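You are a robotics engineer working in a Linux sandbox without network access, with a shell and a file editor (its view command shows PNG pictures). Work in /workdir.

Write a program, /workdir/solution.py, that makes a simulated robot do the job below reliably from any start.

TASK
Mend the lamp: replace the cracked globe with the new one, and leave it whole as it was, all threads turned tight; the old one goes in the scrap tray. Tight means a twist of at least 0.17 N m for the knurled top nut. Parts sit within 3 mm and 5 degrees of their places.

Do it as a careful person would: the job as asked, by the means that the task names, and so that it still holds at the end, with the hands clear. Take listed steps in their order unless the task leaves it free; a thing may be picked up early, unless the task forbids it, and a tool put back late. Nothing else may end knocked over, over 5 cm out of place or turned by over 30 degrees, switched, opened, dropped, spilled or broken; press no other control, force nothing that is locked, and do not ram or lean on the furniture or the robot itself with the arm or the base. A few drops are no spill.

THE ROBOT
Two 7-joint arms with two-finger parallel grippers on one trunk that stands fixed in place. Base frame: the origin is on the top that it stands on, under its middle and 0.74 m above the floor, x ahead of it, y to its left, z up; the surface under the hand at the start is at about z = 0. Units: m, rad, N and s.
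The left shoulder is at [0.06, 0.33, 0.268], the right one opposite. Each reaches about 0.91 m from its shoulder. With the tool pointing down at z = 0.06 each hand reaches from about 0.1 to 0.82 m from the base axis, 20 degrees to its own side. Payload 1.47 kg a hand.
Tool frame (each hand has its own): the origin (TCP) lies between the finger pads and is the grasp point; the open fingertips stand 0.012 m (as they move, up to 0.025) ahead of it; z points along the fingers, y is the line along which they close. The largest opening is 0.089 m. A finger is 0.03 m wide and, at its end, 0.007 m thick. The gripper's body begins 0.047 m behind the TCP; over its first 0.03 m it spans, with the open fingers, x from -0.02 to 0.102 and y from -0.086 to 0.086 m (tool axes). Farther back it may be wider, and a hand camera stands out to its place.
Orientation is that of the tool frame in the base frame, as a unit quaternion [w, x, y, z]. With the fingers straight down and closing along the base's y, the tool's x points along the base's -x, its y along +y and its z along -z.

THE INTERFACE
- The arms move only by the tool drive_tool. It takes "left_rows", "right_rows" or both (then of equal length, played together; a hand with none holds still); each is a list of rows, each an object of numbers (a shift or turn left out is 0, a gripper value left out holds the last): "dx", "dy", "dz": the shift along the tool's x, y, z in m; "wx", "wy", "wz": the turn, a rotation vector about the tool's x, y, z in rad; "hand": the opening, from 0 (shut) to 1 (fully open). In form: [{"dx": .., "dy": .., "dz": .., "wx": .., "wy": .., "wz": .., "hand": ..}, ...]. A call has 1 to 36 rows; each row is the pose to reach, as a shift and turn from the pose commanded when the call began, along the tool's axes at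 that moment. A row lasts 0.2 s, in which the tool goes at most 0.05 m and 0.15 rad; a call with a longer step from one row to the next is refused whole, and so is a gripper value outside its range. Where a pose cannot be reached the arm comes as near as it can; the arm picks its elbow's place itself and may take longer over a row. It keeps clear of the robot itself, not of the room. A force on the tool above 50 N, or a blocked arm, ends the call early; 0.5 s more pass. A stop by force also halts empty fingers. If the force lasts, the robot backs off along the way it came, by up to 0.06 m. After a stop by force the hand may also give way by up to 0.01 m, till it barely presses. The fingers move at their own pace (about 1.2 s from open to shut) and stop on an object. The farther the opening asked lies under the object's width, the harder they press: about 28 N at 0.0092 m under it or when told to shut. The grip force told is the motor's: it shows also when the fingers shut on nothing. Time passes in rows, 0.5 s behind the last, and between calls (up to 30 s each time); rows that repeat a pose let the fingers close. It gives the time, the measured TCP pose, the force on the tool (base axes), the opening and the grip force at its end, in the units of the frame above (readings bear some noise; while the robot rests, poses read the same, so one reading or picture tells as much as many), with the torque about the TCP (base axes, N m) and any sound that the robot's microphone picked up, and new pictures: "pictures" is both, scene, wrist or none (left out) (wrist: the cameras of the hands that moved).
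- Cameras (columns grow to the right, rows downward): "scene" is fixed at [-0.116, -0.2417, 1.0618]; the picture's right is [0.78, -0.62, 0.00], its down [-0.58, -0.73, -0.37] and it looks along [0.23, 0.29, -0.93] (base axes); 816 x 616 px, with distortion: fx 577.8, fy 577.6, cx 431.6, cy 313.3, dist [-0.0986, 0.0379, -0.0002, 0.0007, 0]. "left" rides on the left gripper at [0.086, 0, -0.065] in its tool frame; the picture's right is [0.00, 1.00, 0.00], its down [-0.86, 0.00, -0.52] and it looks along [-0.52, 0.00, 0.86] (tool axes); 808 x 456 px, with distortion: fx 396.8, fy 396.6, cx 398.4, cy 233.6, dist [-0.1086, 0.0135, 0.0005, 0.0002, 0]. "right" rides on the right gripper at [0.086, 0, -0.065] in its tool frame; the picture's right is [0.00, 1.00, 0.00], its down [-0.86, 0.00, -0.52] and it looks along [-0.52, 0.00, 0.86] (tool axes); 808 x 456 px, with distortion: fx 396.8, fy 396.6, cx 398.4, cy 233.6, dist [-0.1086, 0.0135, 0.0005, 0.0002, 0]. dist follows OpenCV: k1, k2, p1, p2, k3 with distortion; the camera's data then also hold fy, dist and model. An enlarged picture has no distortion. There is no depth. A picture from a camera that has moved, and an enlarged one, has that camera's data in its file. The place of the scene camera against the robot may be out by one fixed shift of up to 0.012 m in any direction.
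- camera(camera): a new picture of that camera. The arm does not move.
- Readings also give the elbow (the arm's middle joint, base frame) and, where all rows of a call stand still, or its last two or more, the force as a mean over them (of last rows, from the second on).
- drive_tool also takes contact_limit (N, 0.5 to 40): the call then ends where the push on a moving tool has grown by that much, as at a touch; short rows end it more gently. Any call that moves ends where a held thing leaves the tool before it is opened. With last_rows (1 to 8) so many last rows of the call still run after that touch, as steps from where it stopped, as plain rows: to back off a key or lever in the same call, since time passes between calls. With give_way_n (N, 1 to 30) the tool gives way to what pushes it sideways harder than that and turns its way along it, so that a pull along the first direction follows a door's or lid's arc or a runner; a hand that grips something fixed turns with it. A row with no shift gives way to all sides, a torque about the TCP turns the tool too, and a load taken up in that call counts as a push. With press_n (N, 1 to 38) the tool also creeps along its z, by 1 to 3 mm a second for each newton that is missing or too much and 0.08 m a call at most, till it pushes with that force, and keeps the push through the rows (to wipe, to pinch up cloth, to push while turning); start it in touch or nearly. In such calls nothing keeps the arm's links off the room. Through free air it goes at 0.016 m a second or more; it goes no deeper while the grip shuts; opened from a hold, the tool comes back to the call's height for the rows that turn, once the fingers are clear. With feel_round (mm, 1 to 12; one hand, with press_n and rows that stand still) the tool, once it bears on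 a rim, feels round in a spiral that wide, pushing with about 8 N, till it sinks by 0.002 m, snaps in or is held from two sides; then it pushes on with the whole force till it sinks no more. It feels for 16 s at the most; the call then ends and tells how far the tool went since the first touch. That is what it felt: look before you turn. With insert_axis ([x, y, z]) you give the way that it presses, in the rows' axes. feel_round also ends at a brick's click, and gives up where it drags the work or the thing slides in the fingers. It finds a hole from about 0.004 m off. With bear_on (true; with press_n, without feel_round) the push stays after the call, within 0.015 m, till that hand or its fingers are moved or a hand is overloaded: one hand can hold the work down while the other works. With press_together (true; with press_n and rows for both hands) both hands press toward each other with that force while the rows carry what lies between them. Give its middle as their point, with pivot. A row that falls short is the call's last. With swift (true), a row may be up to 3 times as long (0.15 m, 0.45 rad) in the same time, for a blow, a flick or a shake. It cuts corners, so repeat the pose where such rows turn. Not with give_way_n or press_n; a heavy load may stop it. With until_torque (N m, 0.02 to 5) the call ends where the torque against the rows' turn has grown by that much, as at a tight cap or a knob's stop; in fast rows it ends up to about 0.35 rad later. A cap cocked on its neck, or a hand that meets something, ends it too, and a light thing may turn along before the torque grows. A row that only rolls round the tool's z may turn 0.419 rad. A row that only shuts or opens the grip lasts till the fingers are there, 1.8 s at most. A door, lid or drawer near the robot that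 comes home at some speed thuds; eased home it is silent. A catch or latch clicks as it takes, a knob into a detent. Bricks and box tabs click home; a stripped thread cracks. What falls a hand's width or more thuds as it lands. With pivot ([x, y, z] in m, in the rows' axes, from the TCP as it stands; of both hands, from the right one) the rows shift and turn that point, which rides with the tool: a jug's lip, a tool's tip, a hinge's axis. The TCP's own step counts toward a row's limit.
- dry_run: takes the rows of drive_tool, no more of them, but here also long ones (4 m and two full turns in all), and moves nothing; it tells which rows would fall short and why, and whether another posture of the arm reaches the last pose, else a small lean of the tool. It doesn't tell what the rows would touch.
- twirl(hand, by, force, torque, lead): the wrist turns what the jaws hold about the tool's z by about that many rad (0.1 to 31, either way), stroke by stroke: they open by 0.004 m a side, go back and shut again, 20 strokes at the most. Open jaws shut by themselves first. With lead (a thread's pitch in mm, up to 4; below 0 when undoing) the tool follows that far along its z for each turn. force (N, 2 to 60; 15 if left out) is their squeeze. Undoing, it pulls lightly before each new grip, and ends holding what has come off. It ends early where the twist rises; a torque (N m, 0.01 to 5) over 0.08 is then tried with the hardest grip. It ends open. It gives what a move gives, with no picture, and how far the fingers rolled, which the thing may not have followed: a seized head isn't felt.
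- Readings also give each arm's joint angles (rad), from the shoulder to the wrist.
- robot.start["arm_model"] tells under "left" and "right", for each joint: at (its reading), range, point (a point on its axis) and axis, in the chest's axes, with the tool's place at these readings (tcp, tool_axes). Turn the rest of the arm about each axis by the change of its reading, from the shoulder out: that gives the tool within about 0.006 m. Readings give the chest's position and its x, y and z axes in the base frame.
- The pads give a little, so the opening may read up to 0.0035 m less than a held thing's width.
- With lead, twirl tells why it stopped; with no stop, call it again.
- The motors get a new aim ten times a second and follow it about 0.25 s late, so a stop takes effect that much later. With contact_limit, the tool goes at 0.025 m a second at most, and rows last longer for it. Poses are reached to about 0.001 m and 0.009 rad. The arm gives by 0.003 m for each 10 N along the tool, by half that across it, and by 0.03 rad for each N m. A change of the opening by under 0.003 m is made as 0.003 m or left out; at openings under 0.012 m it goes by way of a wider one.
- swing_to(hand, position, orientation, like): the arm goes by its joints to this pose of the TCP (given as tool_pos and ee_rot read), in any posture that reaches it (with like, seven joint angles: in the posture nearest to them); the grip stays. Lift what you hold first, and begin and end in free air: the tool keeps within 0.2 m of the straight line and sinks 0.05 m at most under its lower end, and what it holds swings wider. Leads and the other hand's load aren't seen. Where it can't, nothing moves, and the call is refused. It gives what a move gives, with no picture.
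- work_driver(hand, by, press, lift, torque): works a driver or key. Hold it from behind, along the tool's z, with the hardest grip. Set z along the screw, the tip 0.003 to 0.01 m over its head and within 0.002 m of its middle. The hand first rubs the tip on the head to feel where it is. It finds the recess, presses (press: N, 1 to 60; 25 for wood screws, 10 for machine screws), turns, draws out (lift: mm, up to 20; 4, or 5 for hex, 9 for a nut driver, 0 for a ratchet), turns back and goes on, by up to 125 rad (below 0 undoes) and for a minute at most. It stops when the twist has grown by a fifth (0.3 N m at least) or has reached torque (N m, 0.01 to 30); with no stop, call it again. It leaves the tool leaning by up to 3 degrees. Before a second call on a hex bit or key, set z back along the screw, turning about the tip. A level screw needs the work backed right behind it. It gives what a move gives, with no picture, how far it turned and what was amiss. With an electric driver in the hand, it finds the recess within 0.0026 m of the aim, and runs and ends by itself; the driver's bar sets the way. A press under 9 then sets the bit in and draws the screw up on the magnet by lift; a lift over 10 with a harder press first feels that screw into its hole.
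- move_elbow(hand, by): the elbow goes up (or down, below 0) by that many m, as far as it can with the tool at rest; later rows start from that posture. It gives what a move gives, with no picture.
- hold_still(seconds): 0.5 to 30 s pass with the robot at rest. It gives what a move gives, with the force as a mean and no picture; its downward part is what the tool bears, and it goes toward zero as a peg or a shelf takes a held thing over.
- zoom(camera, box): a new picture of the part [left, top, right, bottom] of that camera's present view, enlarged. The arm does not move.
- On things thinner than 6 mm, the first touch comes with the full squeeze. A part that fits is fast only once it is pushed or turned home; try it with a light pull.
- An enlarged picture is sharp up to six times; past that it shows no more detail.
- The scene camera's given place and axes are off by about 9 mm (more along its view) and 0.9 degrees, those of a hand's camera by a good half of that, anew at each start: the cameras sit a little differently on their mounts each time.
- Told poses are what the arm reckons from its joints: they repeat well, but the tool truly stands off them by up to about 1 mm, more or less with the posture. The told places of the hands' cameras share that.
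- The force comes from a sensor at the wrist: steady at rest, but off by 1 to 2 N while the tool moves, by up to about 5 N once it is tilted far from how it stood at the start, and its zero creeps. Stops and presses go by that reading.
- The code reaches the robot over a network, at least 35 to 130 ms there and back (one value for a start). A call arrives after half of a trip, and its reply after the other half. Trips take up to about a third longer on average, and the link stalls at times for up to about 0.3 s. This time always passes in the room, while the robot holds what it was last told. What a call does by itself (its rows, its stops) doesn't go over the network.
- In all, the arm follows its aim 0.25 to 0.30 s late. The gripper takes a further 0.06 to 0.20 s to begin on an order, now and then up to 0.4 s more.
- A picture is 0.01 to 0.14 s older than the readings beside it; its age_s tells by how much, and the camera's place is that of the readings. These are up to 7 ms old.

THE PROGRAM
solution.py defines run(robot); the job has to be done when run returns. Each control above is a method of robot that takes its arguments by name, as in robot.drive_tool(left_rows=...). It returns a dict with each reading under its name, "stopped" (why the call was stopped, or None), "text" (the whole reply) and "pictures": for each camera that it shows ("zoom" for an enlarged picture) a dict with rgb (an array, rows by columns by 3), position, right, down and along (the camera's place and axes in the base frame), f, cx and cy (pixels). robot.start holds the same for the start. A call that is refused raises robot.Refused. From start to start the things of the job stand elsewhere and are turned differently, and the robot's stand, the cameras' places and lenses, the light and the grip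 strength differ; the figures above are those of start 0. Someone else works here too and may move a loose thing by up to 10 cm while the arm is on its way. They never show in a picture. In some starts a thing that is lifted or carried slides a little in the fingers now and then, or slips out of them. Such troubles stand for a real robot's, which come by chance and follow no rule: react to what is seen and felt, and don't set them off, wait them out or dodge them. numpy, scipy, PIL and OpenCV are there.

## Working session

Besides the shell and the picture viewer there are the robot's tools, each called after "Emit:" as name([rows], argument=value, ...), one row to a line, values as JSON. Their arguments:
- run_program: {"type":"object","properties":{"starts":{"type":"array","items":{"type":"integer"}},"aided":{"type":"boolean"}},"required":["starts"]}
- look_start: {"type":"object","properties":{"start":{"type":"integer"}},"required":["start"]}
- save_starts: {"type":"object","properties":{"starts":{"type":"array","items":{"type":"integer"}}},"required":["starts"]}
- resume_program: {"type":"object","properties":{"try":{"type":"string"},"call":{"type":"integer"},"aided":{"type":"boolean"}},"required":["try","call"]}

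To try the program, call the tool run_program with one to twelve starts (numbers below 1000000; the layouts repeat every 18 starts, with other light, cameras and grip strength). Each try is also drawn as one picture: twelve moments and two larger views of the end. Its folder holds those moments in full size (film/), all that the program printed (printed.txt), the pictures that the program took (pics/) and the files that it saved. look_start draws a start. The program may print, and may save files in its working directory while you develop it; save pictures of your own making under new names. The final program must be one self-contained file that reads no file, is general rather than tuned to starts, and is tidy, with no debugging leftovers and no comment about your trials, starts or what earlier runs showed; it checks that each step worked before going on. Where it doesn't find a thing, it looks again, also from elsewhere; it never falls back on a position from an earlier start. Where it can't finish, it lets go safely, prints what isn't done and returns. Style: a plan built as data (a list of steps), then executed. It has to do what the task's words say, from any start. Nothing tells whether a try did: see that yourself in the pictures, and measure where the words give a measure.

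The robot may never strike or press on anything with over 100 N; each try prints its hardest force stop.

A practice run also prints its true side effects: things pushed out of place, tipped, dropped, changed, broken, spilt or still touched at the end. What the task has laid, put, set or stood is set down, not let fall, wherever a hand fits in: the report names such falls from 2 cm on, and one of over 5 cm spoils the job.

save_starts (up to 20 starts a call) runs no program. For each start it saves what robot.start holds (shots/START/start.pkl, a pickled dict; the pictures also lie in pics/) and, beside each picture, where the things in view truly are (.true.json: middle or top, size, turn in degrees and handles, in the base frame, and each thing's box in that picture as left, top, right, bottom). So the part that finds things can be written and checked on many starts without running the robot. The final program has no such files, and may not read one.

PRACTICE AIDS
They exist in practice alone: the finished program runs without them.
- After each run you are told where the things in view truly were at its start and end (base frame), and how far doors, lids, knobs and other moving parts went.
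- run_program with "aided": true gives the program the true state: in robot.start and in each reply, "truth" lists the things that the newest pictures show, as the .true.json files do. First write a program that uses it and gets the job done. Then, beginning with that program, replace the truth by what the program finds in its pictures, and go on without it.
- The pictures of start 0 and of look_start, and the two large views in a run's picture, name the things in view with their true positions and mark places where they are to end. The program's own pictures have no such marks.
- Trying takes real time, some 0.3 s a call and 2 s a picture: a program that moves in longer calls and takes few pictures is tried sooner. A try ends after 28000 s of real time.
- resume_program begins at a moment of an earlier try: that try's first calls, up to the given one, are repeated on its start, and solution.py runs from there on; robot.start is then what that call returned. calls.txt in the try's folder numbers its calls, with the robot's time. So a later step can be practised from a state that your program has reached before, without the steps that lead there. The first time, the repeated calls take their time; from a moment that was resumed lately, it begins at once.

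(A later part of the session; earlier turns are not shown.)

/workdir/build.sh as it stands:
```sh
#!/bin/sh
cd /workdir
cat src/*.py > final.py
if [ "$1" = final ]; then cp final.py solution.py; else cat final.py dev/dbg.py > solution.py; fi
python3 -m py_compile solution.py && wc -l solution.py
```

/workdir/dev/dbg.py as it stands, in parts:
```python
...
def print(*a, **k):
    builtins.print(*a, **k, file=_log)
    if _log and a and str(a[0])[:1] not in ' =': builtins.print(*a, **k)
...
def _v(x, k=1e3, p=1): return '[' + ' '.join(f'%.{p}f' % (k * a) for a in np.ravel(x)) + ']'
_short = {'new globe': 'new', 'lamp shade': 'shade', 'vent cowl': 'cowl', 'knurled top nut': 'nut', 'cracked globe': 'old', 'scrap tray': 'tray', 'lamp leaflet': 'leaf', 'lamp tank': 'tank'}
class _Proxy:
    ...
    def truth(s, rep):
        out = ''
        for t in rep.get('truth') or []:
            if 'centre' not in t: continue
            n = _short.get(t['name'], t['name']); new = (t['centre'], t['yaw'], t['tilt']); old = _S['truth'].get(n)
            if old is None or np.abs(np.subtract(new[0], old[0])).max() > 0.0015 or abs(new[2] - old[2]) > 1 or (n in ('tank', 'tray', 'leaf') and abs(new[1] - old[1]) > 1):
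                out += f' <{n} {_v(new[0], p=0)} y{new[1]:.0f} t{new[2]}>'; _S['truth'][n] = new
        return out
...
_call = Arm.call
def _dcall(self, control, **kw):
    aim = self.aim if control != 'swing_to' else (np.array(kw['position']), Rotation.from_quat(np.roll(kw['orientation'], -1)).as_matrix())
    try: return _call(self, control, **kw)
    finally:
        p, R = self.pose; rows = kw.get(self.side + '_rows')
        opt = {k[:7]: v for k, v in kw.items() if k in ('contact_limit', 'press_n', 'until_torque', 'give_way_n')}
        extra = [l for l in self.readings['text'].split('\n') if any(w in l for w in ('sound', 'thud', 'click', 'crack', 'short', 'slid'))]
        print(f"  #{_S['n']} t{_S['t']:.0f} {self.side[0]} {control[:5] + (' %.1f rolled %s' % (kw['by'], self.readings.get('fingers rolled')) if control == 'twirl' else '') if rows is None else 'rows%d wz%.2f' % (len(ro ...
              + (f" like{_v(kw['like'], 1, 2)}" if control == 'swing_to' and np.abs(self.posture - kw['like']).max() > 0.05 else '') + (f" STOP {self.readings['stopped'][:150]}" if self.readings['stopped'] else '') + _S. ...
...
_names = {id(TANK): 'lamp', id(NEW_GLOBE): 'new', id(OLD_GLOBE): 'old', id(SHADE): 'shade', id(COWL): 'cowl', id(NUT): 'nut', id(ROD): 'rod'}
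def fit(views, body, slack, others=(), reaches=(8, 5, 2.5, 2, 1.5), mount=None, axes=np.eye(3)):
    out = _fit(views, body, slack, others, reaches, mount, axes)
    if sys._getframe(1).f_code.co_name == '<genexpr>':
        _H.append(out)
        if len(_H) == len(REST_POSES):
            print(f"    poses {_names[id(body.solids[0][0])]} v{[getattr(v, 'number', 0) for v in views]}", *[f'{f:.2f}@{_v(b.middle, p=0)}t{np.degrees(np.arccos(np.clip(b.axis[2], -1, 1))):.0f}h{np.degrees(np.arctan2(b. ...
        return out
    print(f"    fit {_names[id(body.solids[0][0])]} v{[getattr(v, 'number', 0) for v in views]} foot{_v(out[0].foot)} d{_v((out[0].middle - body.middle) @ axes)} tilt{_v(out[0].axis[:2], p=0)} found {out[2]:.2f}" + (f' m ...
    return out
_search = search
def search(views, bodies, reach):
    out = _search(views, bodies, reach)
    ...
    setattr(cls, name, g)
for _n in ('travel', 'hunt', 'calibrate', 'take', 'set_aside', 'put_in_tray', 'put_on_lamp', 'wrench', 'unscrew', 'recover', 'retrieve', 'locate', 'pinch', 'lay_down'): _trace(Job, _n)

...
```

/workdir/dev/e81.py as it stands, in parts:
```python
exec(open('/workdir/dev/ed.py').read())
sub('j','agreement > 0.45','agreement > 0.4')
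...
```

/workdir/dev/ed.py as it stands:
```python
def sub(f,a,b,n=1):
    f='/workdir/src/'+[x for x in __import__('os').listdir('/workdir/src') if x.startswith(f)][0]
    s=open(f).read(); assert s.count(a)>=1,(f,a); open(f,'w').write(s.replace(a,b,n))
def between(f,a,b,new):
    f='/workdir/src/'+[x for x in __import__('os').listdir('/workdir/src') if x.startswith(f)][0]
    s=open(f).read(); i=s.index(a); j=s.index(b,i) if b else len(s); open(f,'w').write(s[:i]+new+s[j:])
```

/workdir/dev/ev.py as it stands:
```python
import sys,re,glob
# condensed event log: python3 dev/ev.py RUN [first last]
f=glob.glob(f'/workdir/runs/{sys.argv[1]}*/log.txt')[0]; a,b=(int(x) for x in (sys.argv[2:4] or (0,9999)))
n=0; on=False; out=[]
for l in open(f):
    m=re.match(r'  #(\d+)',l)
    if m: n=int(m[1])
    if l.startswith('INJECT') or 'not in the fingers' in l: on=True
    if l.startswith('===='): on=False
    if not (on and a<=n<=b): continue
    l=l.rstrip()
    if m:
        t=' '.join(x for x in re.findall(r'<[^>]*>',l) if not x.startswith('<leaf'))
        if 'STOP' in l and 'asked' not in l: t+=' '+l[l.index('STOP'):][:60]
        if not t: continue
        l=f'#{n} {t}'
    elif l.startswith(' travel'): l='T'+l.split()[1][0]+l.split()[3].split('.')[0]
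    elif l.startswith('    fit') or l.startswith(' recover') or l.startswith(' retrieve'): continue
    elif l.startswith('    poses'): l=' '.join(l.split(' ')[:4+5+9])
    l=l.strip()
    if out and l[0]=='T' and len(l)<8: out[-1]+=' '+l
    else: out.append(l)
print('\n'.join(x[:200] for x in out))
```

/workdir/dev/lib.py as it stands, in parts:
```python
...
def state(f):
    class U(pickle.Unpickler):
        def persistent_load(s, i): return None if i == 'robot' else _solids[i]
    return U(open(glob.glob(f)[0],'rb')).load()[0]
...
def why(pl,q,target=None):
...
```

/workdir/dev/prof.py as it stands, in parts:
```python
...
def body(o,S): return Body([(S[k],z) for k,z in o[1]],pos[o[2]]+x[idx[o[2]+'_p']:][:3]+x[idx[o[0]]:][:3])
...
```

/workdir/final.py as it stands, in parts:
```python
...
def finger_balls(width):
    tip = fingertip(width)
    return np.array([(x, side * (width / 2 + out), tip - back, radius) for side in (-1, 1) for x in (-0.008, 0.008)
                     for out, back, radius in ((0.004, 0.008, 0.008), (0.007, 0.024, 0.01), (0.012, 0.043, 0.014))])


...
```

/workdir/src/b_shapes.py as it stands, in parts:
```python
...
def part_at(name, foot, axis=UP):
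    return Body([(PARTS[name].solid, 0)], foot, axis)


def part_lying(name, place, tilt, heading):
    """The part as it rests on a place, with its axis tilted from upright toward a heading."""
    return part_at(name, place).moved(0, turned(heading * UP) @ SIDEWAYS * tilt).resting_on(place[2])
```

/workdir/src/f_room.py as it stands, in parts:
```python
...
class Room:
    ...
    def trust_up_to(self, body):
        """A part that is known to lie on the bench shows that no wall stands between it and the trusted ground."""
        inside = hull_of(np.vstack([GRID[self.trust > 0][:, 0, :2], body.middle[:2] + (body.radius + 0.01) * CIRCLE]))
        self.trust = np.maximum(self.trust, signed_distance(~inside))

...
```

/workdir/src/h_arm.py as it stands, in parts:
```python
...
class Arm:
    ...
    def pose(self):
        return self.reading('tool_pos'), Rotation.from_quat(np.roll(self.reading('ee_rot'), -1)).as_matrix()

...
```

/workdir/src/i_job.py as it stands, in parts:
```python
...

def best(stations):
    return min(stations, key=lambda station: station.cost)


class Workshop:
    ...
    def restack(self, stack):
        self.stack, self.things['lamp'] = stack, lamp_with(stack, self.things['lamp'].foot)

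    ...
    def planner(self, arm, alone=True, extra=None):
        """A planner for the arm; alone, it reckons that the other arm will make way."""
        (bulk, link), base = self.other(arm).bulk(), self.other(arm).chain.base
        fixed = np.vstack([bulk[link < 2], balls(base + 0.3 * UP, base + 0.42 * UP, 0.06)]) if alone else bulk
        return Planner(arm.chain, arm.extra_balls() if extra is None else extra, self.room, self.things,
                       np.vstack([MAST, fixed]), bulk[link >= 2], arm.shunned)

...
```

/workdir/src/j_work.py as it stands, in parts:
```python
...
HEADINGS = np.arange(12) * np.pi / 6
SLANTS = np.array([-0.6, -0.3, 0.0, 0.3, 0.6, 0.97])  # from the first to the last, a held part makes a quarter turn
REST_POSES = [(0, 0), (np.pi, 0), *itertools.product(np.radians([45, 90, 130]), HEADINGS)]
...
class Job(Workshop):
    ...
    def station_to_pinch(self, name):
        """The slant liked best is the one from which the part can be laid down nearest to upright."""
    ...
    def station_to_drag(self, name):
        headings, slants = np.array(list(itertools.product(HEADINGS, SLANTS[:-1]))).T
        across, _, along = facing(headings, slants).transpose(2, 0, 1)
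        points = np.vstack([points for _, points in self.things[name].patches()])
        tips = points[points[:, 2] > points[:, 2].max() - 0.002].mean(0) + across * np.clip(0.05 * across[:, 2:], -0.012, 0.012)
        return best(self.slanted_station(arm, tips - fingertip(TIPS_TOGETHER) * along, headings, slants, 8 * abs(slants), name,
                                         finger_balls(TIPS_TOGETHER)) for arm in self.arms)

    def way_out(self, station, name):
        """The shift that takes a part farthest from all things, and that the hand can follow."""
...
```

```bash
cd /workdir && sed -i 's/^def best(/def cheapest(/; s/\bbest(self\./cheapest(self./' src/i_job.py src/j_work.py && grep -c cheapest src/i_job.py src/j_work.py && ./build.sh && cat > dev/t86.py <<'EOF'
exec(open('/workdir/dev/lib.py').read())
import time
def case(st,name,body,extra={}):
    job=state('/workdir/runs/'+st); job.astray={name:body.middle}; job.mirages=[]
    job.stack=[s for s in job.stack if s!=name]; job.restack(job.stack); job.things[name]=body; job.things.update(extra)
    job.room.trust_up_to(body)
    t=time.time(); s=job.station_to_pinch(name); t1=time.time(); d=job.station_to_drag(name)
    P,R=d.arm.chain.pose(d.postures[-1:])
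    print(st,name,'pinch',s.arm.side,round(s.cost),'drag',d.arm.side,round(d.cost),'z',_v(R[0][:,2],1,2),'way',_v(job.way_out(d,name)),'%.1f %.1f'%(t1-t,time.time()-t1))
    print('    ',why(job.planner(d.arm,extra=finger_balls(.004)),d.postures,name))
    return job
case('044_start1047/state_3*','cowl',part_at('cowl',[.184,.021,0]))
case('043_start1018/state_2*','top nut',part_lying('top nut',np.array([.077,-.257,0]),np.pi,0))
case('045_start72/state_2*','top nut',part_lying('top nut',np.array([.201,-.056,0]),np.pi/2,-.53))
case('045_start84/state_6*','new globe',part_lying('new globe',np.array([.160,.252,0]),np.pi/2,np.radians(152)))
EOF
python3 dev/t86.py
```

```text
src/i_job.py:2
src/j_work.py:4
2021 solution.py
044_start1047/state_3* cowl pinch right 1038 drag left 45 z [-0.28 -0.49 -0.83] way [50.0 0.0 0.0] 2.0 0.7
     fixed=84(s10 L7) bench=32(s10 L7) self7=132(s4 L7) self5=66(s7 L5) lamp=8(s10 L8) tray=10(s10 L7) new globe=132(s10 L7) top nut=214(s10 L7) cowl=130(s10 L6) clutter=-8(s7 L6) ground=-56(s2 L4) awk=3
043_start1018/state_2* top nut pinch left 1076 drag left 1046 z [-0.49 -0.28 -0.83] way [-29.4 40.5 0.0] 1.5 0.7
     fixed=-5(s0 L7) bench=36(s10 L7) self7=330(s0 L7) self5=219(s7 L5) lamp=-18(s10 L5) tray=223(s7 L7) new globe=-7(s9 L8) top nut=136(s10 L6) clutter=143(s7 L5) ground=12(s10 L2) awk=2
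045_start72/state_2* top nut pinch left 1032 drag left 1033 z [-0.49 0.28 -0.83] way [50.0 0.0 0.0] 0.2 0.7
     fixed=124(s10 L8) bench=42(s10 L7) self7=274(s2 L7) self5=226(s10 L5) lamp=-9(s10 L8) tray=149(s10 L7) new globe=111(s10 L7) top nut=135(s10 L6) clutter=49(s10 L5) ground=33(s0 L2) awk=0
045_start84/state_6* new globe pinch right 1072 drag right 26 z [0.00 -0.00 -1.00] way [29.4 -40.5 0.0] 0.2 0.5
     fixed=15(s4 L7) bench=121(s9 L7) self7=329(s2 L7) self5=255(s9 L5) lamp=17(s6 L7) tray=168(s9 L7) new globe=141(s9 L6) top nut=78(s9 L8) cowl=136(s9 L7) shade=15(s9 L8) cracked globe=214(s9 L7) clutter=47(s9 L7) ground=33(s0 L2) awk=1
```

```bash
cd /workdir && python3 - <<'EOF'
exec(open('/workdir/dev/ed.py').read())
sub('j','itertools.product(HEADINGS, SLANTS[:-1])','itertools.product(HEADINGS, SLANTS)')
s=open('dev/dbg.py').read()
s=s.replace("""    if sys._getframe(1).f_code.co_name == '<genexpr>':
        _H.append(out)
        if len(_H) == len(REST_POSES):
            print(f"    poses {_names[id(body.solids[0][0])]} v{[getattr(v, 'number', 0) for v in views]}", *[f'{f:.2f}@{_v(b.middle, p=0)}t{np.degrees(np.arccos(np.clip(b.axis[2], -1, 1))):.0f}h{np.degrees(np.arctan2(b.axis[1], b.axis[0])):.0f}' for b, _, f in sorted(_H, key=lambda r: -r[2])[:6]]); _H.clear()
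        return out
""","""    if sys._getframe(1).f_code.co_name in ('<genexpr>', 'rest_fit'): return out
""")
s=s.replace("_search = search\n","""_rest_fit = rest_fit
def rest_fit(views, body):
    _H.append(_rest_fit(views, body)); out = _H[-1]
    if len(_H) == len(REST_POSES):
        print(f"    poses {_names[id(body.solids[0][0])]} v{[getattr(v, 'number', 0) for v in views]}", *[f'{f:.2f}@{_v(b.middle, p=0)}t{np.degrees(np.arccos(np.clip(b.axis[2], -1, 1))):.0f}h{np.degrees(np.arctan2(b.axis[1], b.axis[0])):.0f}' for f, b in sorted(_H, key=lambda r: -r[0])[:6]]); _H.clear()
    return out
_search = search
""")
s=s.replace("'pinch', 'lay_down')","'pinch', 'lay_down', 'drag', 'go_round')")
s=s.replace("""            n = _short.get(t['name'], t['name']);""","""            if t['centre'][2] < -0.2: raise RuntimeError('DEV: a part has left the bench')
            n = _short.get(t['name'], t['name']);""")
open('dev/dbg.py','w').write(s)
EOF
./build.sh; python3 dev/t86.py | grep -v "^   "; ls dev/inject.py
```

```text
2024 solution.py
044_start1047/state_3* cowl pinch right 1038 drag left 45 z [-0.28 -0.49 -0.83] way [50.0 0.0 0.0] 2.0 1.0
043_start1018/state_2* top nut pinch left 1076 drag left 1046 z [-0.49 -0.28 -0.83] way [-29.4 40.5 0.0] 1.5 0.7
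045_start72/state_2* top nut pinch left 1032 drag left 1033 z [-0.49 0.28 -0.83] way [50.0 0.0 0.0] 0.2 0.8
045_start84/state_6* new globe pinch right 1072 drag right 26 z [0.00 -0.00 -1.00] way [29.4 -40.5 0.0] 0.2 0.8
ls: cannot access 'dev/inject.py': No such file or directory
```

Emit:
run_program(starts=[1047,1007,60,1060], aided=true)

```text
start 1047: the program ran to its end; ended at 10 s after 2 calls; force stops 0; side effects: none; picture: runs/047_start1047/film.png
truly, at the start (base frame, m): new globe middle [0.225, -0.158, 0.04], turned 179.0 degrees; lamp shade middle [0.13, -0.05, 0.179], turned -90.0 degrees; vent cowl middle [0.13, -0.05, 0.207], turned -90.0 degrees; knurled top nut middle [0.13, -0.05, 0.224], turned -90.0 degrees; cracked globe middle [0.13, -0.05, 0.134], turned -90.0 degrees; lamp leaflet middle [0.394, 0.146, 0.133], turned -89.0 degrees
truly, at the end (base frame, m): new globe middle [0.225, -0.158, 0.04], turned 179.0 degrees; lamp shade middle [0.13, -0.05, 0.179], turned -90.0 degrees; vent cowl middle [0.13, -0.05, 0.207], turned -90.0 degrees; knurled top nut middle [0.13, -0.05, 0.224], turned -90.0 degrees; cracked globe middle [0.13, -0.05, 0.134], turned -90.0 degrees; scrap tray top [0.138, 0.143, 0.004], turned -70.0 degrees; lamp tank middle [0.13, -0.05, 0.112], turned -90.0 degrees; scrap tray middle [0.138, 0.143, 0.02], turned -70.0 degrees; lamp leaflet middle [0.394, 0.146, 0.133], turned -89.0 degrees
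Traceback (most recent call last):
  File "solution.py", line 2022, in run
    _run(proxy)
    ~~~~^^^^^^^
  File "solution.py", line 1901, in run
    if not attempt(job, *entry):
           ~~~~~~~^^^^^^^^^^^^^
  File "solution.py", line 1890, in attempt
    step(job, *arguments)
    ~~~~^^^^^^^^^^^^^^^^^
  File "solution.py", line 2005, in g
    return step(job, *a)
  File "solution.py", line 1305, in survey
    self.sight(station.arm, 'lamp')
    ~~~~~~~~~~^^^^^^^^^^^^^^^^^^^^^
  File "solution.py", line 1107, in sight
    self.calibrate(arm, name, view)
    ~~~~~~~~~~~~~~^^^^^^^^^^^^^^^^^
  File "solution.py", line 1981, in g
    return f(self, *a, **k)
  File "solution.py", line 1134, in calibrate
    views = [first_view] + self.look_about(arm, (low, top), name)
                           ~~~~~~~~~~~~~~~^^^^^^^^^^^^^^^^^^^^^^^
  File "solution.py", line 1070, in look_about
    arm.drive(place, arm.aim[1] @ turned(roll * UP))
    ~~~~~~~~~^^^^^^^^^^^^^^^^^^^^^^^^^^^^^^^^^^^^^^^
  File "solution.py", line 903, in drive
    stopped = self.play(np.outer(np.arange(1, count + 1) / count, np.r_[(position - start) @ start_axes, turn]),
  File "solution.py", line 888, in play
    return self.call('drive_tool', unit(shift) if shift.any() else UP, **{f'{self.side}_rows': rows}, **options)
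           ~~~~~~~~~^^^^^^^^^^^^^^^^^^^^^^^^^^^^^^^^^^^^^^^^^^^^^^^^^^^^^^^^^^^^^^^^^^^^^^^^^^^^^^^^^^^^^^^^^^^^
TypeError: _dcall() takes 2 positional arguments but 3 were given

real 26 cpu 9 sim 9.6 pics 4 MB 261

start 1007: the program ran to its end; ended at 9 s after 2 calls; force stops 0; side effects: none; picture: runs/047_start1007/film.png
truly, at the start (base frame, m): new globe middle [0.205, -0.212, 0.04], turned 126.0 degrees; lamp shade middle [0.13, -0.05, 0.179], turned -90.0 degrees; vent cowl middle [0.13, -0.05, 0.207], turned -90.0 degrees; knurled top nut middle [0.13, -0.05, 0.224], turned -90.0 degrees; cracked globe middle [0.13, -0.05, 0.134], turned -90.0 degrees; scrap tray top [0.244, 0.215, 0.004], turned -79.0 degrees; lamp leaflet middle [0.446, 0.115, 0.133], turned -93.0 degrees; lamp tank middle [0.13, -0.05, 0.112], turned -90.0 degrees
truly, at the end (base frame, m): new globe middle [0.205, -0.212, 0.04], turned 126.0 degrees; lamp shade middle [0.13, -0.05, 0.179], turned -90.0 degrees; vent cowl middle [0.13, -0.05, 0.207], turned -90.0 degrees; knurled top nut middle [0.13, -0.05, 0.224], turned -90.0 degrees; cracked globe middle [0.13, -0.05, 0.134], turned -90.0 degrees; scrap tray top [0.244, 0.215, 0.004], turned -79.0 degrees; lamp tank middle [0.13, -0.05, 0.112], turned -90.0 degrees; lamp leaflet middle [0.446, 0.115, 0.133], turned -93.0 degrees; scrap tray middle [0.244, 0.215, 0.02], turned -79.0 degrees
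Traceback (most recent call last):
  File "solution.py", line 2022, in run
    _run(proxy)
    ~~~~^^^^^^^
  File "solution.py", line 1901, in run
    if not attempt(job, *entry):
           ~~~~~~~^^^^^^^^^^^^^
  File "solution.py", line 1890, in attempt
    step(job, *arguments)
    ~~~~^^^^^^^^^^^^^^^^^
  File "solution.py", line 2005, in g
    return step(job, *a)
  File "solution.py", line 1305, in survey
    self.sight(station.arm, 'lamp')
    ~~~~~~~~~~^^^^^^^^^^^^^^^^^^^^^
  File "solution.py", line 1107, in sight
    self.calibrate(arm, name, view)
    ~~~~~~~~~~~~~~^^^^^^^^^^^^^^^^^
  File "solution.py", line 1981, in g
    return f(self, *a, **k)
  File "solution.py", line 1134, in calibrate
    views = [first_view] + self.look_about(arm, (low, top), name)
                           ~~~~~~~~~~~~~~~^^^^^^^^^^^^^^^^^^^^^^^
  File "solution.py", line 1070, in look_about
    arm.drive(place, arm.aim[1] @ turned(roll * UP))
    ~~~~~~~~~^^^^^^^^^^^^^^^^^^^^^^^^^^^^^^^^^^^^^^^
  File "solution.py", line 903, in drive
    stopped = self.play(np.outer(np.arange(1, count + 1) / count, np.r_[(position - start) @ start_axes, turn]),
  File "solution.py", line 888, in play
    return self.call('drive_tool', unit(shift) if shift.any() else UP, **{f'{self.side}_rows': rows}, **options)
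           ~~~~~~~~~^^^^^^^^^^^^^^^^^^^^^^^^^^^^^^^^^^^^^^^^^^^^^^^^^^^^^^^^^^^^^^^^^^^^^^^^^^^^^^^^^^^^^^^^^^^^
TypeError: _dcall() takes 2 positional arguments but 3 were given

real 26 cpu 9 sim 9.2 pics 4 MB 271

start 60: the program ran to its end; ended at 13 s after 2 calls; force stops 0; side effects: none; picture: runs/047_start60/film.png
truly, at the start (base frame, m): new globe middle [0.258, -0.01, 0.04], turned 177.0 degrees; lamp shade middle [0.438, -0.198, 0.179], turned 135.0 degrees; vent cowl middle [0.438, -0.198, 0.207], turned 135.0 degrees; knurled top nut middle [0.438, -0.198, 0.224], turned 135.0 degrees; cracked globe middle [0.438, -0.198, 0.134], turned 135.0 degrees; scrap tray top [0.633, -0.312, 0.004], turned 119.0 degrees; lamp tank middle [0.438, -0.198, 0.112], turned 135.0 degrees
truly, at the end (base frame, m): new globe middle [0.258, -0.01, 0.04], turned 177.0 degrees; lamp shade middle [0.438, -0.198, 0.179], turned 135.0 degrees; vent cowl middle [0.438, -0.198, 0.207], turned 135.0 degrees; knurled top nut middle [0.438, -0.198, 0.224], turned 135.0 degrees; cracked globe middle [0.438, -0.198, 0.134], turned 135.0 degrees; scrap tray top [0.633, -0.312, 0.004], turned 119.0 degrees; lamp tank middle [0.438, -0.198, 0.112], turned 135.0 degrees; scrap tray middle [0.633, -0.312, 0.02], turned 119.0 degrees; lamp leaflet middle [0.393, -0.564, 0.133], turned 137.0 degrees
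Traceback (most recent call last):
  File "solution.py", line 2022, in run
    _run(proxy)
    ~~~~^^^^^^^
  File "solution.py", line 1901, in run
    if not attempt(job, *entry):
           ~~~~~~~^^^^^^^^^^^^^
  File "solution.py", line 1890, in attempt
    step(job, *arguments)
    ~~~~^^^^^^^^^^^^^^^^^
  File "solution.py", line 2005, in g
    return step(job, *a)
  File "solution.py", line 1305, in survey
    self.sight(station.arm, 'lamp')
    ~~~~~~~~~~^^^^^^^^^^^^^^^^^^^^^
  File "solution.py", line 1107, in sight
    self.calibrate(arm, name, view)
    ~~~~~~~~~~~~~~^^^^^^^^^^^^^^^^^
  File "solution.py", line 1981, in g
    return f(self, *a, **k)
  File "solution.py", line 1134, in calibrate
    views = [first_view] + self.look_about(arm, (low, top), name)
                           ~~~~~~~~~~~~~~~^^^^^^^^^^^^^^^^^^^^^^^
  File "solution.py", line 1070, in look_about
    arm.drive(place, arm.aim[1] @ turned(roll * UP))
    ~~~~~~~~~^^^^^^^^^^^^^^^^^^^^^^^^^^^^^^^^^^^^^^^
  File "solution.py", line 903, in drive
    stopped = self.play(np.outer(np.arange(1, count + 1) / count, np.r_[(position - start) @ start_axes, turn]),
  File "solution.py", line 888, in play
    return self.call('drive_tool', unit(shift) if shift.any() else UP, **{f'{self.side}_rows': rows}, **options)
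           ~~~~~~~~~^^^^^^^^^^^^^^^^^^^^^^^^^^^^^^^^^^^^^^^^^^^^^^^^^^^^^^^^^^^^^^^^^^^^^^^^^^^^^^^^^^^^^^^^^^^^
TypeError: _dcall() takes 2 positional arguments but 3 were given

real 31 cpu 10 sim 13.3 pics 4 MB 259

start 1060: the program ran to its end; ended at 9 s after 2 calls; force stops 0; side effects: none; picture: runs/047_start1060/film.png
truly, at the start (base frame, m): new globe middle [0.058, -0.205, 0.04], turned 71.0 degrees; lamp shade middle [0.13, -0.05, 0.179], turned -90.0 degrees; vent cowl middle [0.13, -0.05, 0.207], turned -90.0 degrees; knurled top nut middle [0.13, -0.05, 0.224], turned -90.0 degrees; scrap tray top [0.216, 0.253, 0.004], turned -111.0 degrees; lamp leaflet middle [0.489, 0.176, 0.133], turned -96.0 degrees; scrap tray middle [0.216, 0.253, 0.02], turned -111.0 degrees
truly, at the end (base frame, m): new globe middle [0.058, -0.205, 0.04], turned 71.0 degrees; lamp shade middle [0.13, -0.05, 0.179], turned -90.0 degrees; vent cowl middle [0.13, -0.05, 0.207], turned -90.0 degrees; knurled top nut middle [0.13, -0.05, 0.224], turned -90.0 degrees; scrap tray top [0.216, 0.253, 0.004], turned -111.0 degrees; lamp tank middle [0.13, -0.05, 0.112], turned -90.0 degrees; scrap tray middle [0.216, 0.253, 0.02], turned -111.0 degrees
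Traceback (most recent call last):
  File "solution.py", line 2022, in run
    _run(proxy)
    ~~~~^^^^^^^
  File "solution.py", line 1901, in run
    if not attempt(job, *entry):
           ~~~~~~~^^^^^^^^^^^^^
  File "solution.py", line 1890, in attempt
    step(job, *arguments)
    ~~~~^^^^^^^^^^^^^^^^^
  File "solution.py", line 2005, in g
    return step(job, *a)
  File "solution.py", line 1305, in survey
    self.sight(station.arm, 'lamp')
    ~~~~~~~~~~^^^^^^^^^^^^^^^^^^^^^
  File "solution.py", line 1107, in sight
    self.calibrate(arm, name, view)
    ~~~~~~~~~~~~~~^^^^^^^^^^^^^^^^^
  File "solution.py", line 1981, in g
    return f(self, *a, **k)
  File "solution.py", line 1134, in calibrate
    views = [first_view] + self.look_about(arm, (low, top), name)
                           ~~~~~~~~~~~~~~~^^^^^^^^^^^^^^^^^^^^^^^
  File "solution.py", line 1070, in look_about
    arm.drive(place, arm.aim[1] @ turned(roll * UP))
    ~~~~~~~~~^^^^^^^^^^^^^^^^^^^^^^^^^^^^^^^^^^^^^^^
  File "solution.py", line 903, in drive
    stopped = self.play(np.outer(np.arange(1, count + 1) / count, np.r_[(position - start) @ start_axes, turn]),
  File "solution.py", line 888, in play
    return self.call('drive_tool', unit(shift) if shift.any() else UP, **{f'{self.side}_rows': rows}, **options)
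           ~~~~~~~~~^^^^^^^^^^^^^^^^^^^^^^^^^^^^^^^^^^^^^^^^^^^^^^^^^^^^^^^^^^^^^^^^^^^^^^^^^^^^^^^^^^^^^^^^^^^^
TypeError: _dcall() takes 2 positional arguments but 3 were given

real 24 cpu 8 sim 9.0 pics 4 MB 271
```

```bash
cd /workdir && sed -i 's/^def _dcall(self, control, \*\*kw):/def _dcall(self, control, way=UP, **kw):/; s/try: return _call(self, control, \*\*kw)/try: return _call(self, control, way, **kw)/' dev/dbg.py && ./build.sh && rm -rf runs/047*
```

```text
2024 solution.py
```

Emit:
run_program(starts=[1047,1007,60,1060], aided=true)

```text
start 1047: the program ran to its end; ended at 704 s after 423 calls; force stops 0; side effects: none; picture: runs/048_start1047/film.png
truly, at the start (base frame, m): new globe middle [0.225, -0.158, 0.04], turned 179.0 degrees; lamp shade middle [0.13, -0.05, 0.179], turned -90.0 degrees; vent cowl middle [0.13, -0.05, 0.207], turned -90.0 degrees; knurled top nut middle [0.13, -0.05, 0.224], turned -90.0 degrees; cracked globe middle [0.13, -0.05, 0.134], turned -90.0 degrees; lamp leaflet middle [0.394, 0.146, 0.133], turned -89.0 degrees
truly, at the end (base frame, m): new globe middle [0.13, -0.049, 0.134], turned 175.0 degrees; lamp shade middle [0.131, -0.049, 0.178], turned -52.0 degrees; vent cowl middle [0.131, -0.048, 0.207], turned -51.0 degrees; knurled top nut middle [0.131, -0.048, 0.223], turned -123.0 degrees; cracked globe middle [0.138, 0.14, 0.044], turned -16.0 degrees; lamp tank middle [0.131, -0.048, 0.112], turned -85.0 degrees; scrap tray middle [0.138, 0.143, 0.02], turned -70.0 degrees; lamp leaflet middle [0.394, 0.146, 0.133], turned -89.0 degrees
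find the lamp, the scrap tray and the new globe: the left camera is set
The lamp is mended.
real 1308 cpu 94 sim 703.8 pics 40 MB 393

start 1007: the program ran to its end; ended at 715 s after 427 calls; force stops 0; side effects: none; picture: runs/048_start1007/film.png
truly, at the start (base frame, m): new globe middle [0.205, -0.212, 0.04], turned 126.0 degrees; lamp shade middle [0.13, -0.05, 0.179], turned -90.0 degrees; vent cowl middle [0.13, -0.05, 0.207], turned -90.0 degrees; knurled top nut middle [0.13, -0.05, 0.224], turned -90.0 degrees; cracked globe middle [0.13, -0.05, 0.134], turned -90.0 degrees; scrap tray top [0.244, 0.215, 0.004], turned -79.0 degrees; lamp leaflet middle [0.446, 0.115, 0.133], turned -93.0 degrees; lamp tank middle [0.13, -0.05, 0.112], turned -90.0 degrees
truly, at the end (base frame, m): new globe middle [0.13, -0.052, 0.134], turned 96.0 degrees; lamp shade middle [0.13, -0.052, 0.178], turned 14.0 degrees; vent cowl middle [0.13, -0.052, 0.207], turned 59.0 degrees; knurled top nut middle [0.13, -0.051, 0.223], turned 26.0 degrees; cracked globe middle [0.243, 0.216, 0.044], turned -60.0 degrees; scrap tray top [0.244, 0.215, 0.004], turned -79.0 degrees; lamp tank middle [0.13, -0.051, 0.112], turned -90.0 degrees; lamp leaflet middle [0.446, 0.115, 0.133], turned -93.0 degrees; scrap tray middle [0.244, 0.215, 0.02], turned -79.0 degrees
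find the lamp, the scrap tray and the new globe: the left camera is set
The lamp is mended.
real 1269 cpu 94 sim 714.9 pics 40 MB 387

start 60: the program ran to its end; ended at 829 s after 420 calls; force stops 0; side effects: none; picture: runs/048_start60/film.png
truly, at the start (base frame, m): new globe middle [0.258, -0.01, 0.04], turned 177.0 degrees; lamp shade middle [0.438, -0.198, 0.179], turned 135.0 degrees; vent cowl middle [0.438, -0.198, 0.207], turned 135.0 degrees; knurled top nut middle [0.438, -0.198, 0.224], turned 135.0 degrees; cracked globe middle [0.438, -0.198, 0.134], turned 135.0 degrees; scrap tray top [0.633, -0.312, 0.004], turned 119.0 degrees; lamp tank middle [0.438, -0.198, 0.112], turned 135.0 degrees
truly, at the end (base frame, m): new globe middle [0.263, 0.169, 0.029], turned -90.0 degrees; lamp shade middle [0.396, -0.015, 0.022], turned -175.0 degrees; vent cowl middle [0.275, -0.119, 0.007], turned -3.0 degrees; knurled top nut middle [0.32, 0.078, 0.01], turned -160.0 degrees; cracked globe middle [0.634, -0.319, 0.044], turned 139.0 degrees; scrap tray top [0.633, -0.312, 0.004], turned 119.0 degrees
find the lamp, the scrap tray and the new globe: the right camera is set
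fit the new globe: the new globe is not in the fingers
fit the new globe: the fingers met something on their way round the new globe
fit the new globe: the fingers met something on their way round the new globe
fit the new globe: the fingers met something on their way round the new globe
fit the new globe: the fingers met something on their way round the new globe
fit the new globe: the fingers met something on their way round the new globe
fit the new globe: the fingers met something on their way round the new globe
fit the new globe: the right arm took another posture than planned
fit the new globe: the fingers met something on their way round the new globe
fit the new globe: the right arm refused a move: it found no way there; nothing moved
Not done: fit the new globe; put the shade back; put the cowl back; start the top nut on its thread; run the top nut down; turn the top nut tight; take the hands clear and look the lamp over
real 1198 cpu 138 sim 829.4 pics 59 MB 409

start 1060: the program ran to its end; ended at 764 s after 449 calls; force stops 0; side effects: none; picture: runs/048_start1060/film.png
truly, at the start (base frame, m): new globe middle [0.058, -0.205, 0.04], turned 71.0 degrees; lamp shade middle [0.13, -0.05, 0.179], turned -90.0 degrees; vent cowl middle [0.13, -0.05, 0.207], turned -90.0 degrees; knurled top nut middle [0.13, -0.05, 0.224], turned -90.0 degrees; scrap tray top [0.216, 0.253, 0.004], turned -111.0 degrees; lamp leaflet middle [0.489, 0.176, 0.133], turned -96.0 degrees; scrap tray middle [0.216, 0.253, 0.02], turned -111.0 degrees
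truly, at the end (base frame, m): new globe middle [0.13, -0.052, 0.134], turned 56.0 degrees; lamp shade middle [0.131, -0.053, 0.178], turned -126.0 degrees; vent cowl middle [0.131, -0.053, 0.207], turned -25.0 degrees; knurled top nut middle [0.131, -0.052, 0.223], turned -109.0 degrees; cracked globe middle [0.215, 0.253, 0.044], turned -157.0 degrees; scrap tray top [0.216, 0.253, 0.004], turned -111.0 degrees; lamp tank middle [0.131, -0.052, 0.112], turned -92.0 degrees
find the lamp, the scrap tray and the new globe: the left camera is set
put the cracked globe in the scrap tray: the right camera is set
fit the new globe: the left arm fell short
put the shade back: the shade stands elsewhere
The lamp is mended.
real 1330 cpu 97 sim 763.7 pics 44 MB 429
```

```bash
cd /workdir; python3 dev/ev.py 048_start60 | cut -c1-170 | head -40; grep -n -B8 -A3 "met something" runs/048_start60/log.txt | cut -c1-300 | head -50; grep -n -B4 -A3 "fell short" runs/048_start1060/log.txt | cut -c1-400
```

```text
fit the new globe: the new globe is not in the fingers
locate new globe Tr0 Tr5 Tr10
search new v[24, 25, 26] 0.15: 0.66[238 24] 0.52[269 36] 0.42[221 30] Tr1 Tr8 Tr16
search new v[27, 28, 29] 0.15: 0.68[239 23] 0.53[267 35] 0.42[245 57]
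poses new v[27, 28, 29] 0.75@[240 63 29]t90h103 0.75@[240 63 29]t90h103 0.70@[240 63 29]t90h-77
pinch right cost 14.2 new globe Tr14
#229 <new [231 101 85] y-166 t90>
#230 <new [231 101 274] y-166 t90>
#231 <new [228 116 254] y-175 t56>
#232 <new [227 117 304] y-175 t56>
lay_down right Tr2
#233 <new [254 42 254] y-129 t56>
#234 <new [219 62 249] y-135 t0>
#235 <new [219 62 79] y-135 t0>
#236 <new [168 92 40] y-135 t0>
locate new globe Tr2 Tr14
go_round left Tr11
search new v[30, 31, 32] 0.15: 0.92[168 92] 0.58[125 92] 0.54[140 70]
poses new v[30, 31, 32] 0.97@[168 91 40]t180h-137 0.96@[168 91 40]t0h30 0.16@[177 87 29]t90h157
pinch right cost 46.3 new globe Tr46
fit the new globe: the fingers met something on their way round the new globe
locate new globe Tr0 Tr3 Tr22
search new v[33, 34, 35] 0.15: 0.89[169 93] 0.58[129 90] 0.51[169 62]
poses new v[33, 34, 35] 0.98@[168 92 40]t180h-143 0.97@[168 92 40]t0h24 0.23@[179 93 29]t90h-174
pinch right cost 45.3 new globe Tr45
fit the new globe: the fingers met something on their way round the new globe
locate new globe Tr0 Tr3 Tr12
search new v[36, 37, 38] 0.15: 0.89[169 93] 0.57[132 93] 0.53[141 59]
poses new v[36, 37, 38] 0.97@[168 92 40]t180h-150 0.96@[168 92 40]t0h31 0.18@[173 102 29]t90h-113
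pinch right cost 44.6 new globe Tr44
fit the new globe: the fingers met something on their way round the new globe
locate new globe Tr1 Tr3 Tr24
search new v[39, 40, 41] 0.15: 0.89[170 91] 0.58[130 88] 0.51[170 60]
poses new v[39, 40, 41] 0.99@[168 92 40]t180h-153 0.98@[168 92 40]t0h24 0.24@[179 93 29]t90h-173
pinch right cost 46.2 new globe Tr46
fit the new globe: the fingers met something on their way round the new globe
locate new globe Tr0 Tr3 Tr24
search new v[42, 43, 44] 0.15: 0.89[166 94] 0.58[129 91] 0.51[169 63]
poses new v[42, 43, 44] 0.98@[167 92 40]t180h-147 0.97@[167 92 40]t0h30 0.24@[156 94 29]t90h-9
pinch right cost 46.2 new globe Tr46
345-    search new v[30, 31, 32] 0.15: 0.92[168 92] 0.58[125 92] 0.54[140 70]
346-    poses new v[30, 31, 32] 0.97@[168 91 40]t180h-137 0.96@[168 91 40]t0h30 0.16@[177 87 29]t90h157 0.14@[178 87 30]t89h-23 0.11@[167 90 44]t116h-173 0.09@[173 87 46]t56h141
347- pinch right cost 46.3 new globe
348- travel right cost 46.3
349-  #252 t470 r swing  p[130.6 114.8 289.6] e[-0.4 0.5 -0.4] r[-2 -1 -1] w72.5/0 F[-0.1 -0.1 -0.3] T0.01 q[1.40 -0.09 0.02 1.97 0.00 1.27 -1.17]
350-  #253 t472 r rows5 wz-0.00  p[130.9 113.7 289.5] e[-0.1 -0.6 -0.5] r[1 -2 -1] w72.5/0 F[0.1 0.2 -0.2] T-0.01 q[1.52 0.16 0.16 1.71 -0.49 1.67 -0.84]
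351-  #254 t474 r rows6 wz0.00  p[130.9 113.9 85.6] e[-0.1 -0.4 -0.3] r[0 -4 -0] w72.5/0 F[0.1 0.1 0.0] T0.01 q[1.48 0.40 0.17 1.98 -0.58 1.22 -0.60]
352-  #255 t480 r rows24 wz0.00 {'contact': 5} p[160.2 96.3 35.9] e[-4.3 3.0 7.7] r[2 -5 0] w72.5/0 F[-0.2 -0.2 0.9] T0.01 q[1.43 0.46 0.14 2.07 -0.65 1.08 -0.56] STOP stopped in row 23 (right hand): the force on the tool changed by as much as was asked; the commanded pose now lies on the row's line
353:fit the new globe: the fingers met something on their way round the new globe
354- recover
355-  #256 t481 r rows4 wz0.00  p[126.3 117.2 93.6] e[-0.2 0.1 -0.1] r[1 -2 2] w72.5/0 F[0.1 0.2 -0.5] T-0.01 q[1.47 0.40 0.20 1.96 -0.58 1.25 -0.60]
356-  #257 t483 r rows5 wz-0.00  p[126.2 117.1 290.3] e[-0.3 0.0 0.3] r[1 -2 4] w72.5/0 F[0.1 0.2 -0.1] T0.00 q[1.45 0.18 0.26 1.69 -0.50 1.68 -0.83]
--
370-    search new v[33, 34, 35] 0.15: 0.89[169 93] 0.58[129 90] 0.51[169 62]
371-    poses new v[33, 34, 35] 0.98@[168 92 40]t180h-143 0.97@[168 92 40]t0h24 0.23@[179 93 29]t90h-174 0.18@[179 93 29]t90h7 0.17@[166 103 29]t90h97 0.17@[166 103 29]t90h-83
372- pinch right cost 45.3 new globe
373- travel right cost 45.3
374-  #266 t504 r swing  p[201.3 65.7 290.6] e[-0.3 0.5 0.6] r[4 -1 -2] w72.5/0 F[-0.1 0.1 -0.3] T-0.01 q[1.26 -0.20 -0.03 2.07 -0.01 1.26 1.90]
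375-  #267 t505 r rows5 wz-0.00  p[201.7 65.2 290.3] e[0.1 -0.0 0.3] r[6 -6 3] w72.5/0 F[0.1 0.2 -0.4] T0.02 q[1.23 -0.27 -0.27 2.23 0.57 1.19 1.40]
376-  #268 t507 r rows6 wz-0.00  p[201.4 65.0 85.7] e[-0.2 -0.2 -0.2] r[-2 2 2] w72.5/0 F[-0.1 0.0 -0.3] T-0.01 q[1.23 0.10 -0.23 2.44 0.95 0.80 0.91]
377-  #269 t512 r rows24 wz-0.00 {'contact': 5} p[175.5 86.5 37.3] e[5.0 -3.1 9.1] r[-2 -0 -1] w72.5/0 F[0.0 0.2 -0.4] T0.01 q[1.30 0.26 -0.20 2.40 1.15 0.71 0.80] STOP stopped in row 22 (right hand): the force on the tool changed by as much as was asked; the commanded pose now lies on the row's lin
378:fit the new globe: the fingers met something on their way round the new globe
379- recover
380-  #270 t514 r rows4 wz0.00  p[206.1 60.8 94.5] e[-0.3 -0.6 -0.4] r[-1 -0 0] w72.5/0 F[0.0 0.1 -0.4] T0.00 q[1.25 0.08 -0.27 2.44 0.92 0.82 0.93]
381-  #271 t516 r rows5 wz0.00  p[206.1 60.8 289.7] e[-0.3 -0.6 -0.3] r[-1 -0 0] w72.5/0 F[-0.1 0.2 -0.7] T0.01 q[1.22 -0.27 -0.28 2.23 0.57 1.20 1.40]
--
396-    search new v[36, 37, 38] 0.15: 0.89[169 93] 0.57[132 93] 0.53[141 59]
397-    poses new v[36, 37, 38] 0.97@[168 92 40]t180h-150 0.96@[168 92 40]t0h31 0.18@[173 102 29]t90h-113 0.18@[173 102 29]t90h-113 0.13@[159 99 29]t90h-23 0.10@[170 94 45]t119h7
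398- pinch right cost 44.6 new globe
399- travel right cost 44.6
400-  #281 t537 r swing  p[188.9 129.5 290.2] e[-0.4 -0.3 0.2] r[0 -0 2] w72.5/0 F[-0.2 0.4 -0.4] T0.01 q[1.27 -0.01 0.03 1.87 0.00 1.28 0.24]
401-  #282 t538 r rows5 wz-0.00  p[189.0 130.3 290.4] e[-0.3 0.5 0.4] r[4 -1 1] w72.5/0 F[-0.1 0.5 -0.8] T0.02 q[1.22 0.57 0.03 1.08 0.11 2.08 0.22]
402-  #283 t540 r rows6 wz-0.00  p[189.3 130.5 86.4] e[-0.0 0.7 0.5] r[-1 3 -1] w72.5/0 F[0.1 0.5 0.0] T0.01 q[1.24 0.68 0.00 1.49 0.11 1.56 0.16]
403-  #284 t546 r rows24 wz0.00 {'contact': 5} p[172.3 100.6 36.4] e[2.6 5.1 8.2] r[3 1 -1] w72.5/0 F[-0.1 0.1 1.1] T0.01 q[1.24 0.65 0.02 1.70 0.11 1.38 0.15] STOP stopped in row 24 (right hand): the force on the tool changed by as much as was asked; the commanded pose now lies on the row's line, a
404:fit the new globe: the fingers met something on their way round the new globe
405- recover
406-  #285 t547 r rows4 wz0.00  p[192.1 134.6 93.7] e[-0.0 -0.2 -0.5] r[0 1 -1] w72.5/0 F[-0.1 0.3 -0.5] T0.01 q[1.22 0.69 0.02 1.46 0.10 1.59 0.17]
407-  #286 t549 r rows5 wz-0.00  p[191.9 134.5 290.7] e[-0.2 -0.3 0.7] r[3 -0 -2] w72.5/0 F[-0.2 0.1 -0.4] T0.01 q[1.20 0.60 0.06 1.03 0.10 2.09 0.23]
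--
421-    search new v[39, 40, 41] 0.15: 0.89[170 91] 0.58[130 88] 0.51[170 60]
422-    poses new v[39, 40, 41] 0.99@[168 92 40]t180h-153 0.98@[168 92 40]t0h24 0.24@[179 93 29]t90h-173 0.19@[179 93 29]t90h7 0.14@[174 91 45]t121h-9 0.11@[165 91 44]t117h-173
423- pinch right cost 46.2 new globe
424- travel right cost 46.2
425-  #295 t573 r swing  p[210.3 101.5 290.0] e[0.5 0.3 0.0] r[2 2 -1] w72.5/0 F[0.0 0.3 -0.2] T0.01 q[1.26 -0.07 -0.02 1.95 0.00 1.27 1.02]
426-  #296 t574 r rows5 wz-0.00  p[209.4 101.3 290.1] e[-0.4 0.1 0.1] r[3 2 2] w72.5/0 F[-0.3 0.3 -0.3] T0.02 q[1.09 0.25 -0.10 1.59 0.44 1.75 0.75]
427-  #297 t576 r rows6 wz-0.00  p[210.1 102.1 86.2] e[0.3 0.9 0.3] r[3 2 2] w72.5/0 F[-0.2 0.1 -0.4] T-0.01 q[1.12 0.46 -0.10 1.88 0.49 1.29 0.55]
428-  #298 t582 r rows24 wz0.00 {'contact': 5} p[177.2 94.4 37.0] e[6.0 1.5 8.8] r[2 0 0] w72.5/0 F[-0.2 0.2 0.9] T0.02 q[1.15 0.49 -0.06 1.99 0.53 1.13 0.53] STOP stopped in row 22 (right hand): the force on the tool changed by as much as was asked; the commanded pose now lies on the row's line, as
429:fit the new globe: the fingers met something on their way round the new globe
430- recover
431-  #299 t583 r rows4 wz0.00  p[215.4 101.9 94.9] e[-0.4 -0.5 0.1] r[2 0 -1] w72.5/0 F[-0.3 0.1 -0.4] T0.01 q[1.10 0.45 -0.08 1.86 0.47 1.31 0.56]
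307-    fit new v[26] foot[58.5 -204.6 0.0] d[0.2 -0.5 0.0] tilt[-0 -0] found 0.89
308-  #226 t404 l rows7 wz0.00 {'contact': 5} p[58.6 -204.7 88.7] e[0.1 -0.1 0.7] r[1 -2 -1] w88.4/0 F[0.1 -0.1 0.3] T0.01 q[1.21 0.42 0.40 1.95 -0.22 0.81 2.58]
309-  #227 t406 l rows1 wz0.00  p[58.5 -204.6 88.7] e[-0.0 -0.0 0.7] r[1 -2 -1] w57.2/27 F[-0.1 -0.3 0.3] T0.01 q[1.21 0.42 0.40 1.95 -0.22 0.81 2.58]
310-  #228 t407 l rows7 wz0.00  p[58.2 -204.8 141.0] e[-0.3 -0.2 -199.0] r[1 -2 -1] w57.2/27 F[-0.3 0.0 -0.9] T0.00 q[1.19 0.33 0.42 1.90 -0.17 0.94 2.55] <new [58 -205 93] y71 t0> left hand out of reach, approached as far as the arm can: row 2 (row 2: the arm would meet the other arm; short by 0.019 m and 0.0 rad)
311:fit the new globe: the left arm fell short
312- recover
313-  #229 t408 l rows5 wz0.00  p[58.1 -204.8 140.7] e[-0.1 0.0 -199.3] r[0 0 0] w57.2/27 F[0.0 0.1 -0.7] T0.00 q[1.19 0.33 0.42 1.90 -0.17 0.94 2.55] left hand out of reach, approached as far as the arm can: row 1 (row 1: the arm would meet the other arm; short by 0.04 m and 0.0 rad)
314- travel left cost 22.1
```

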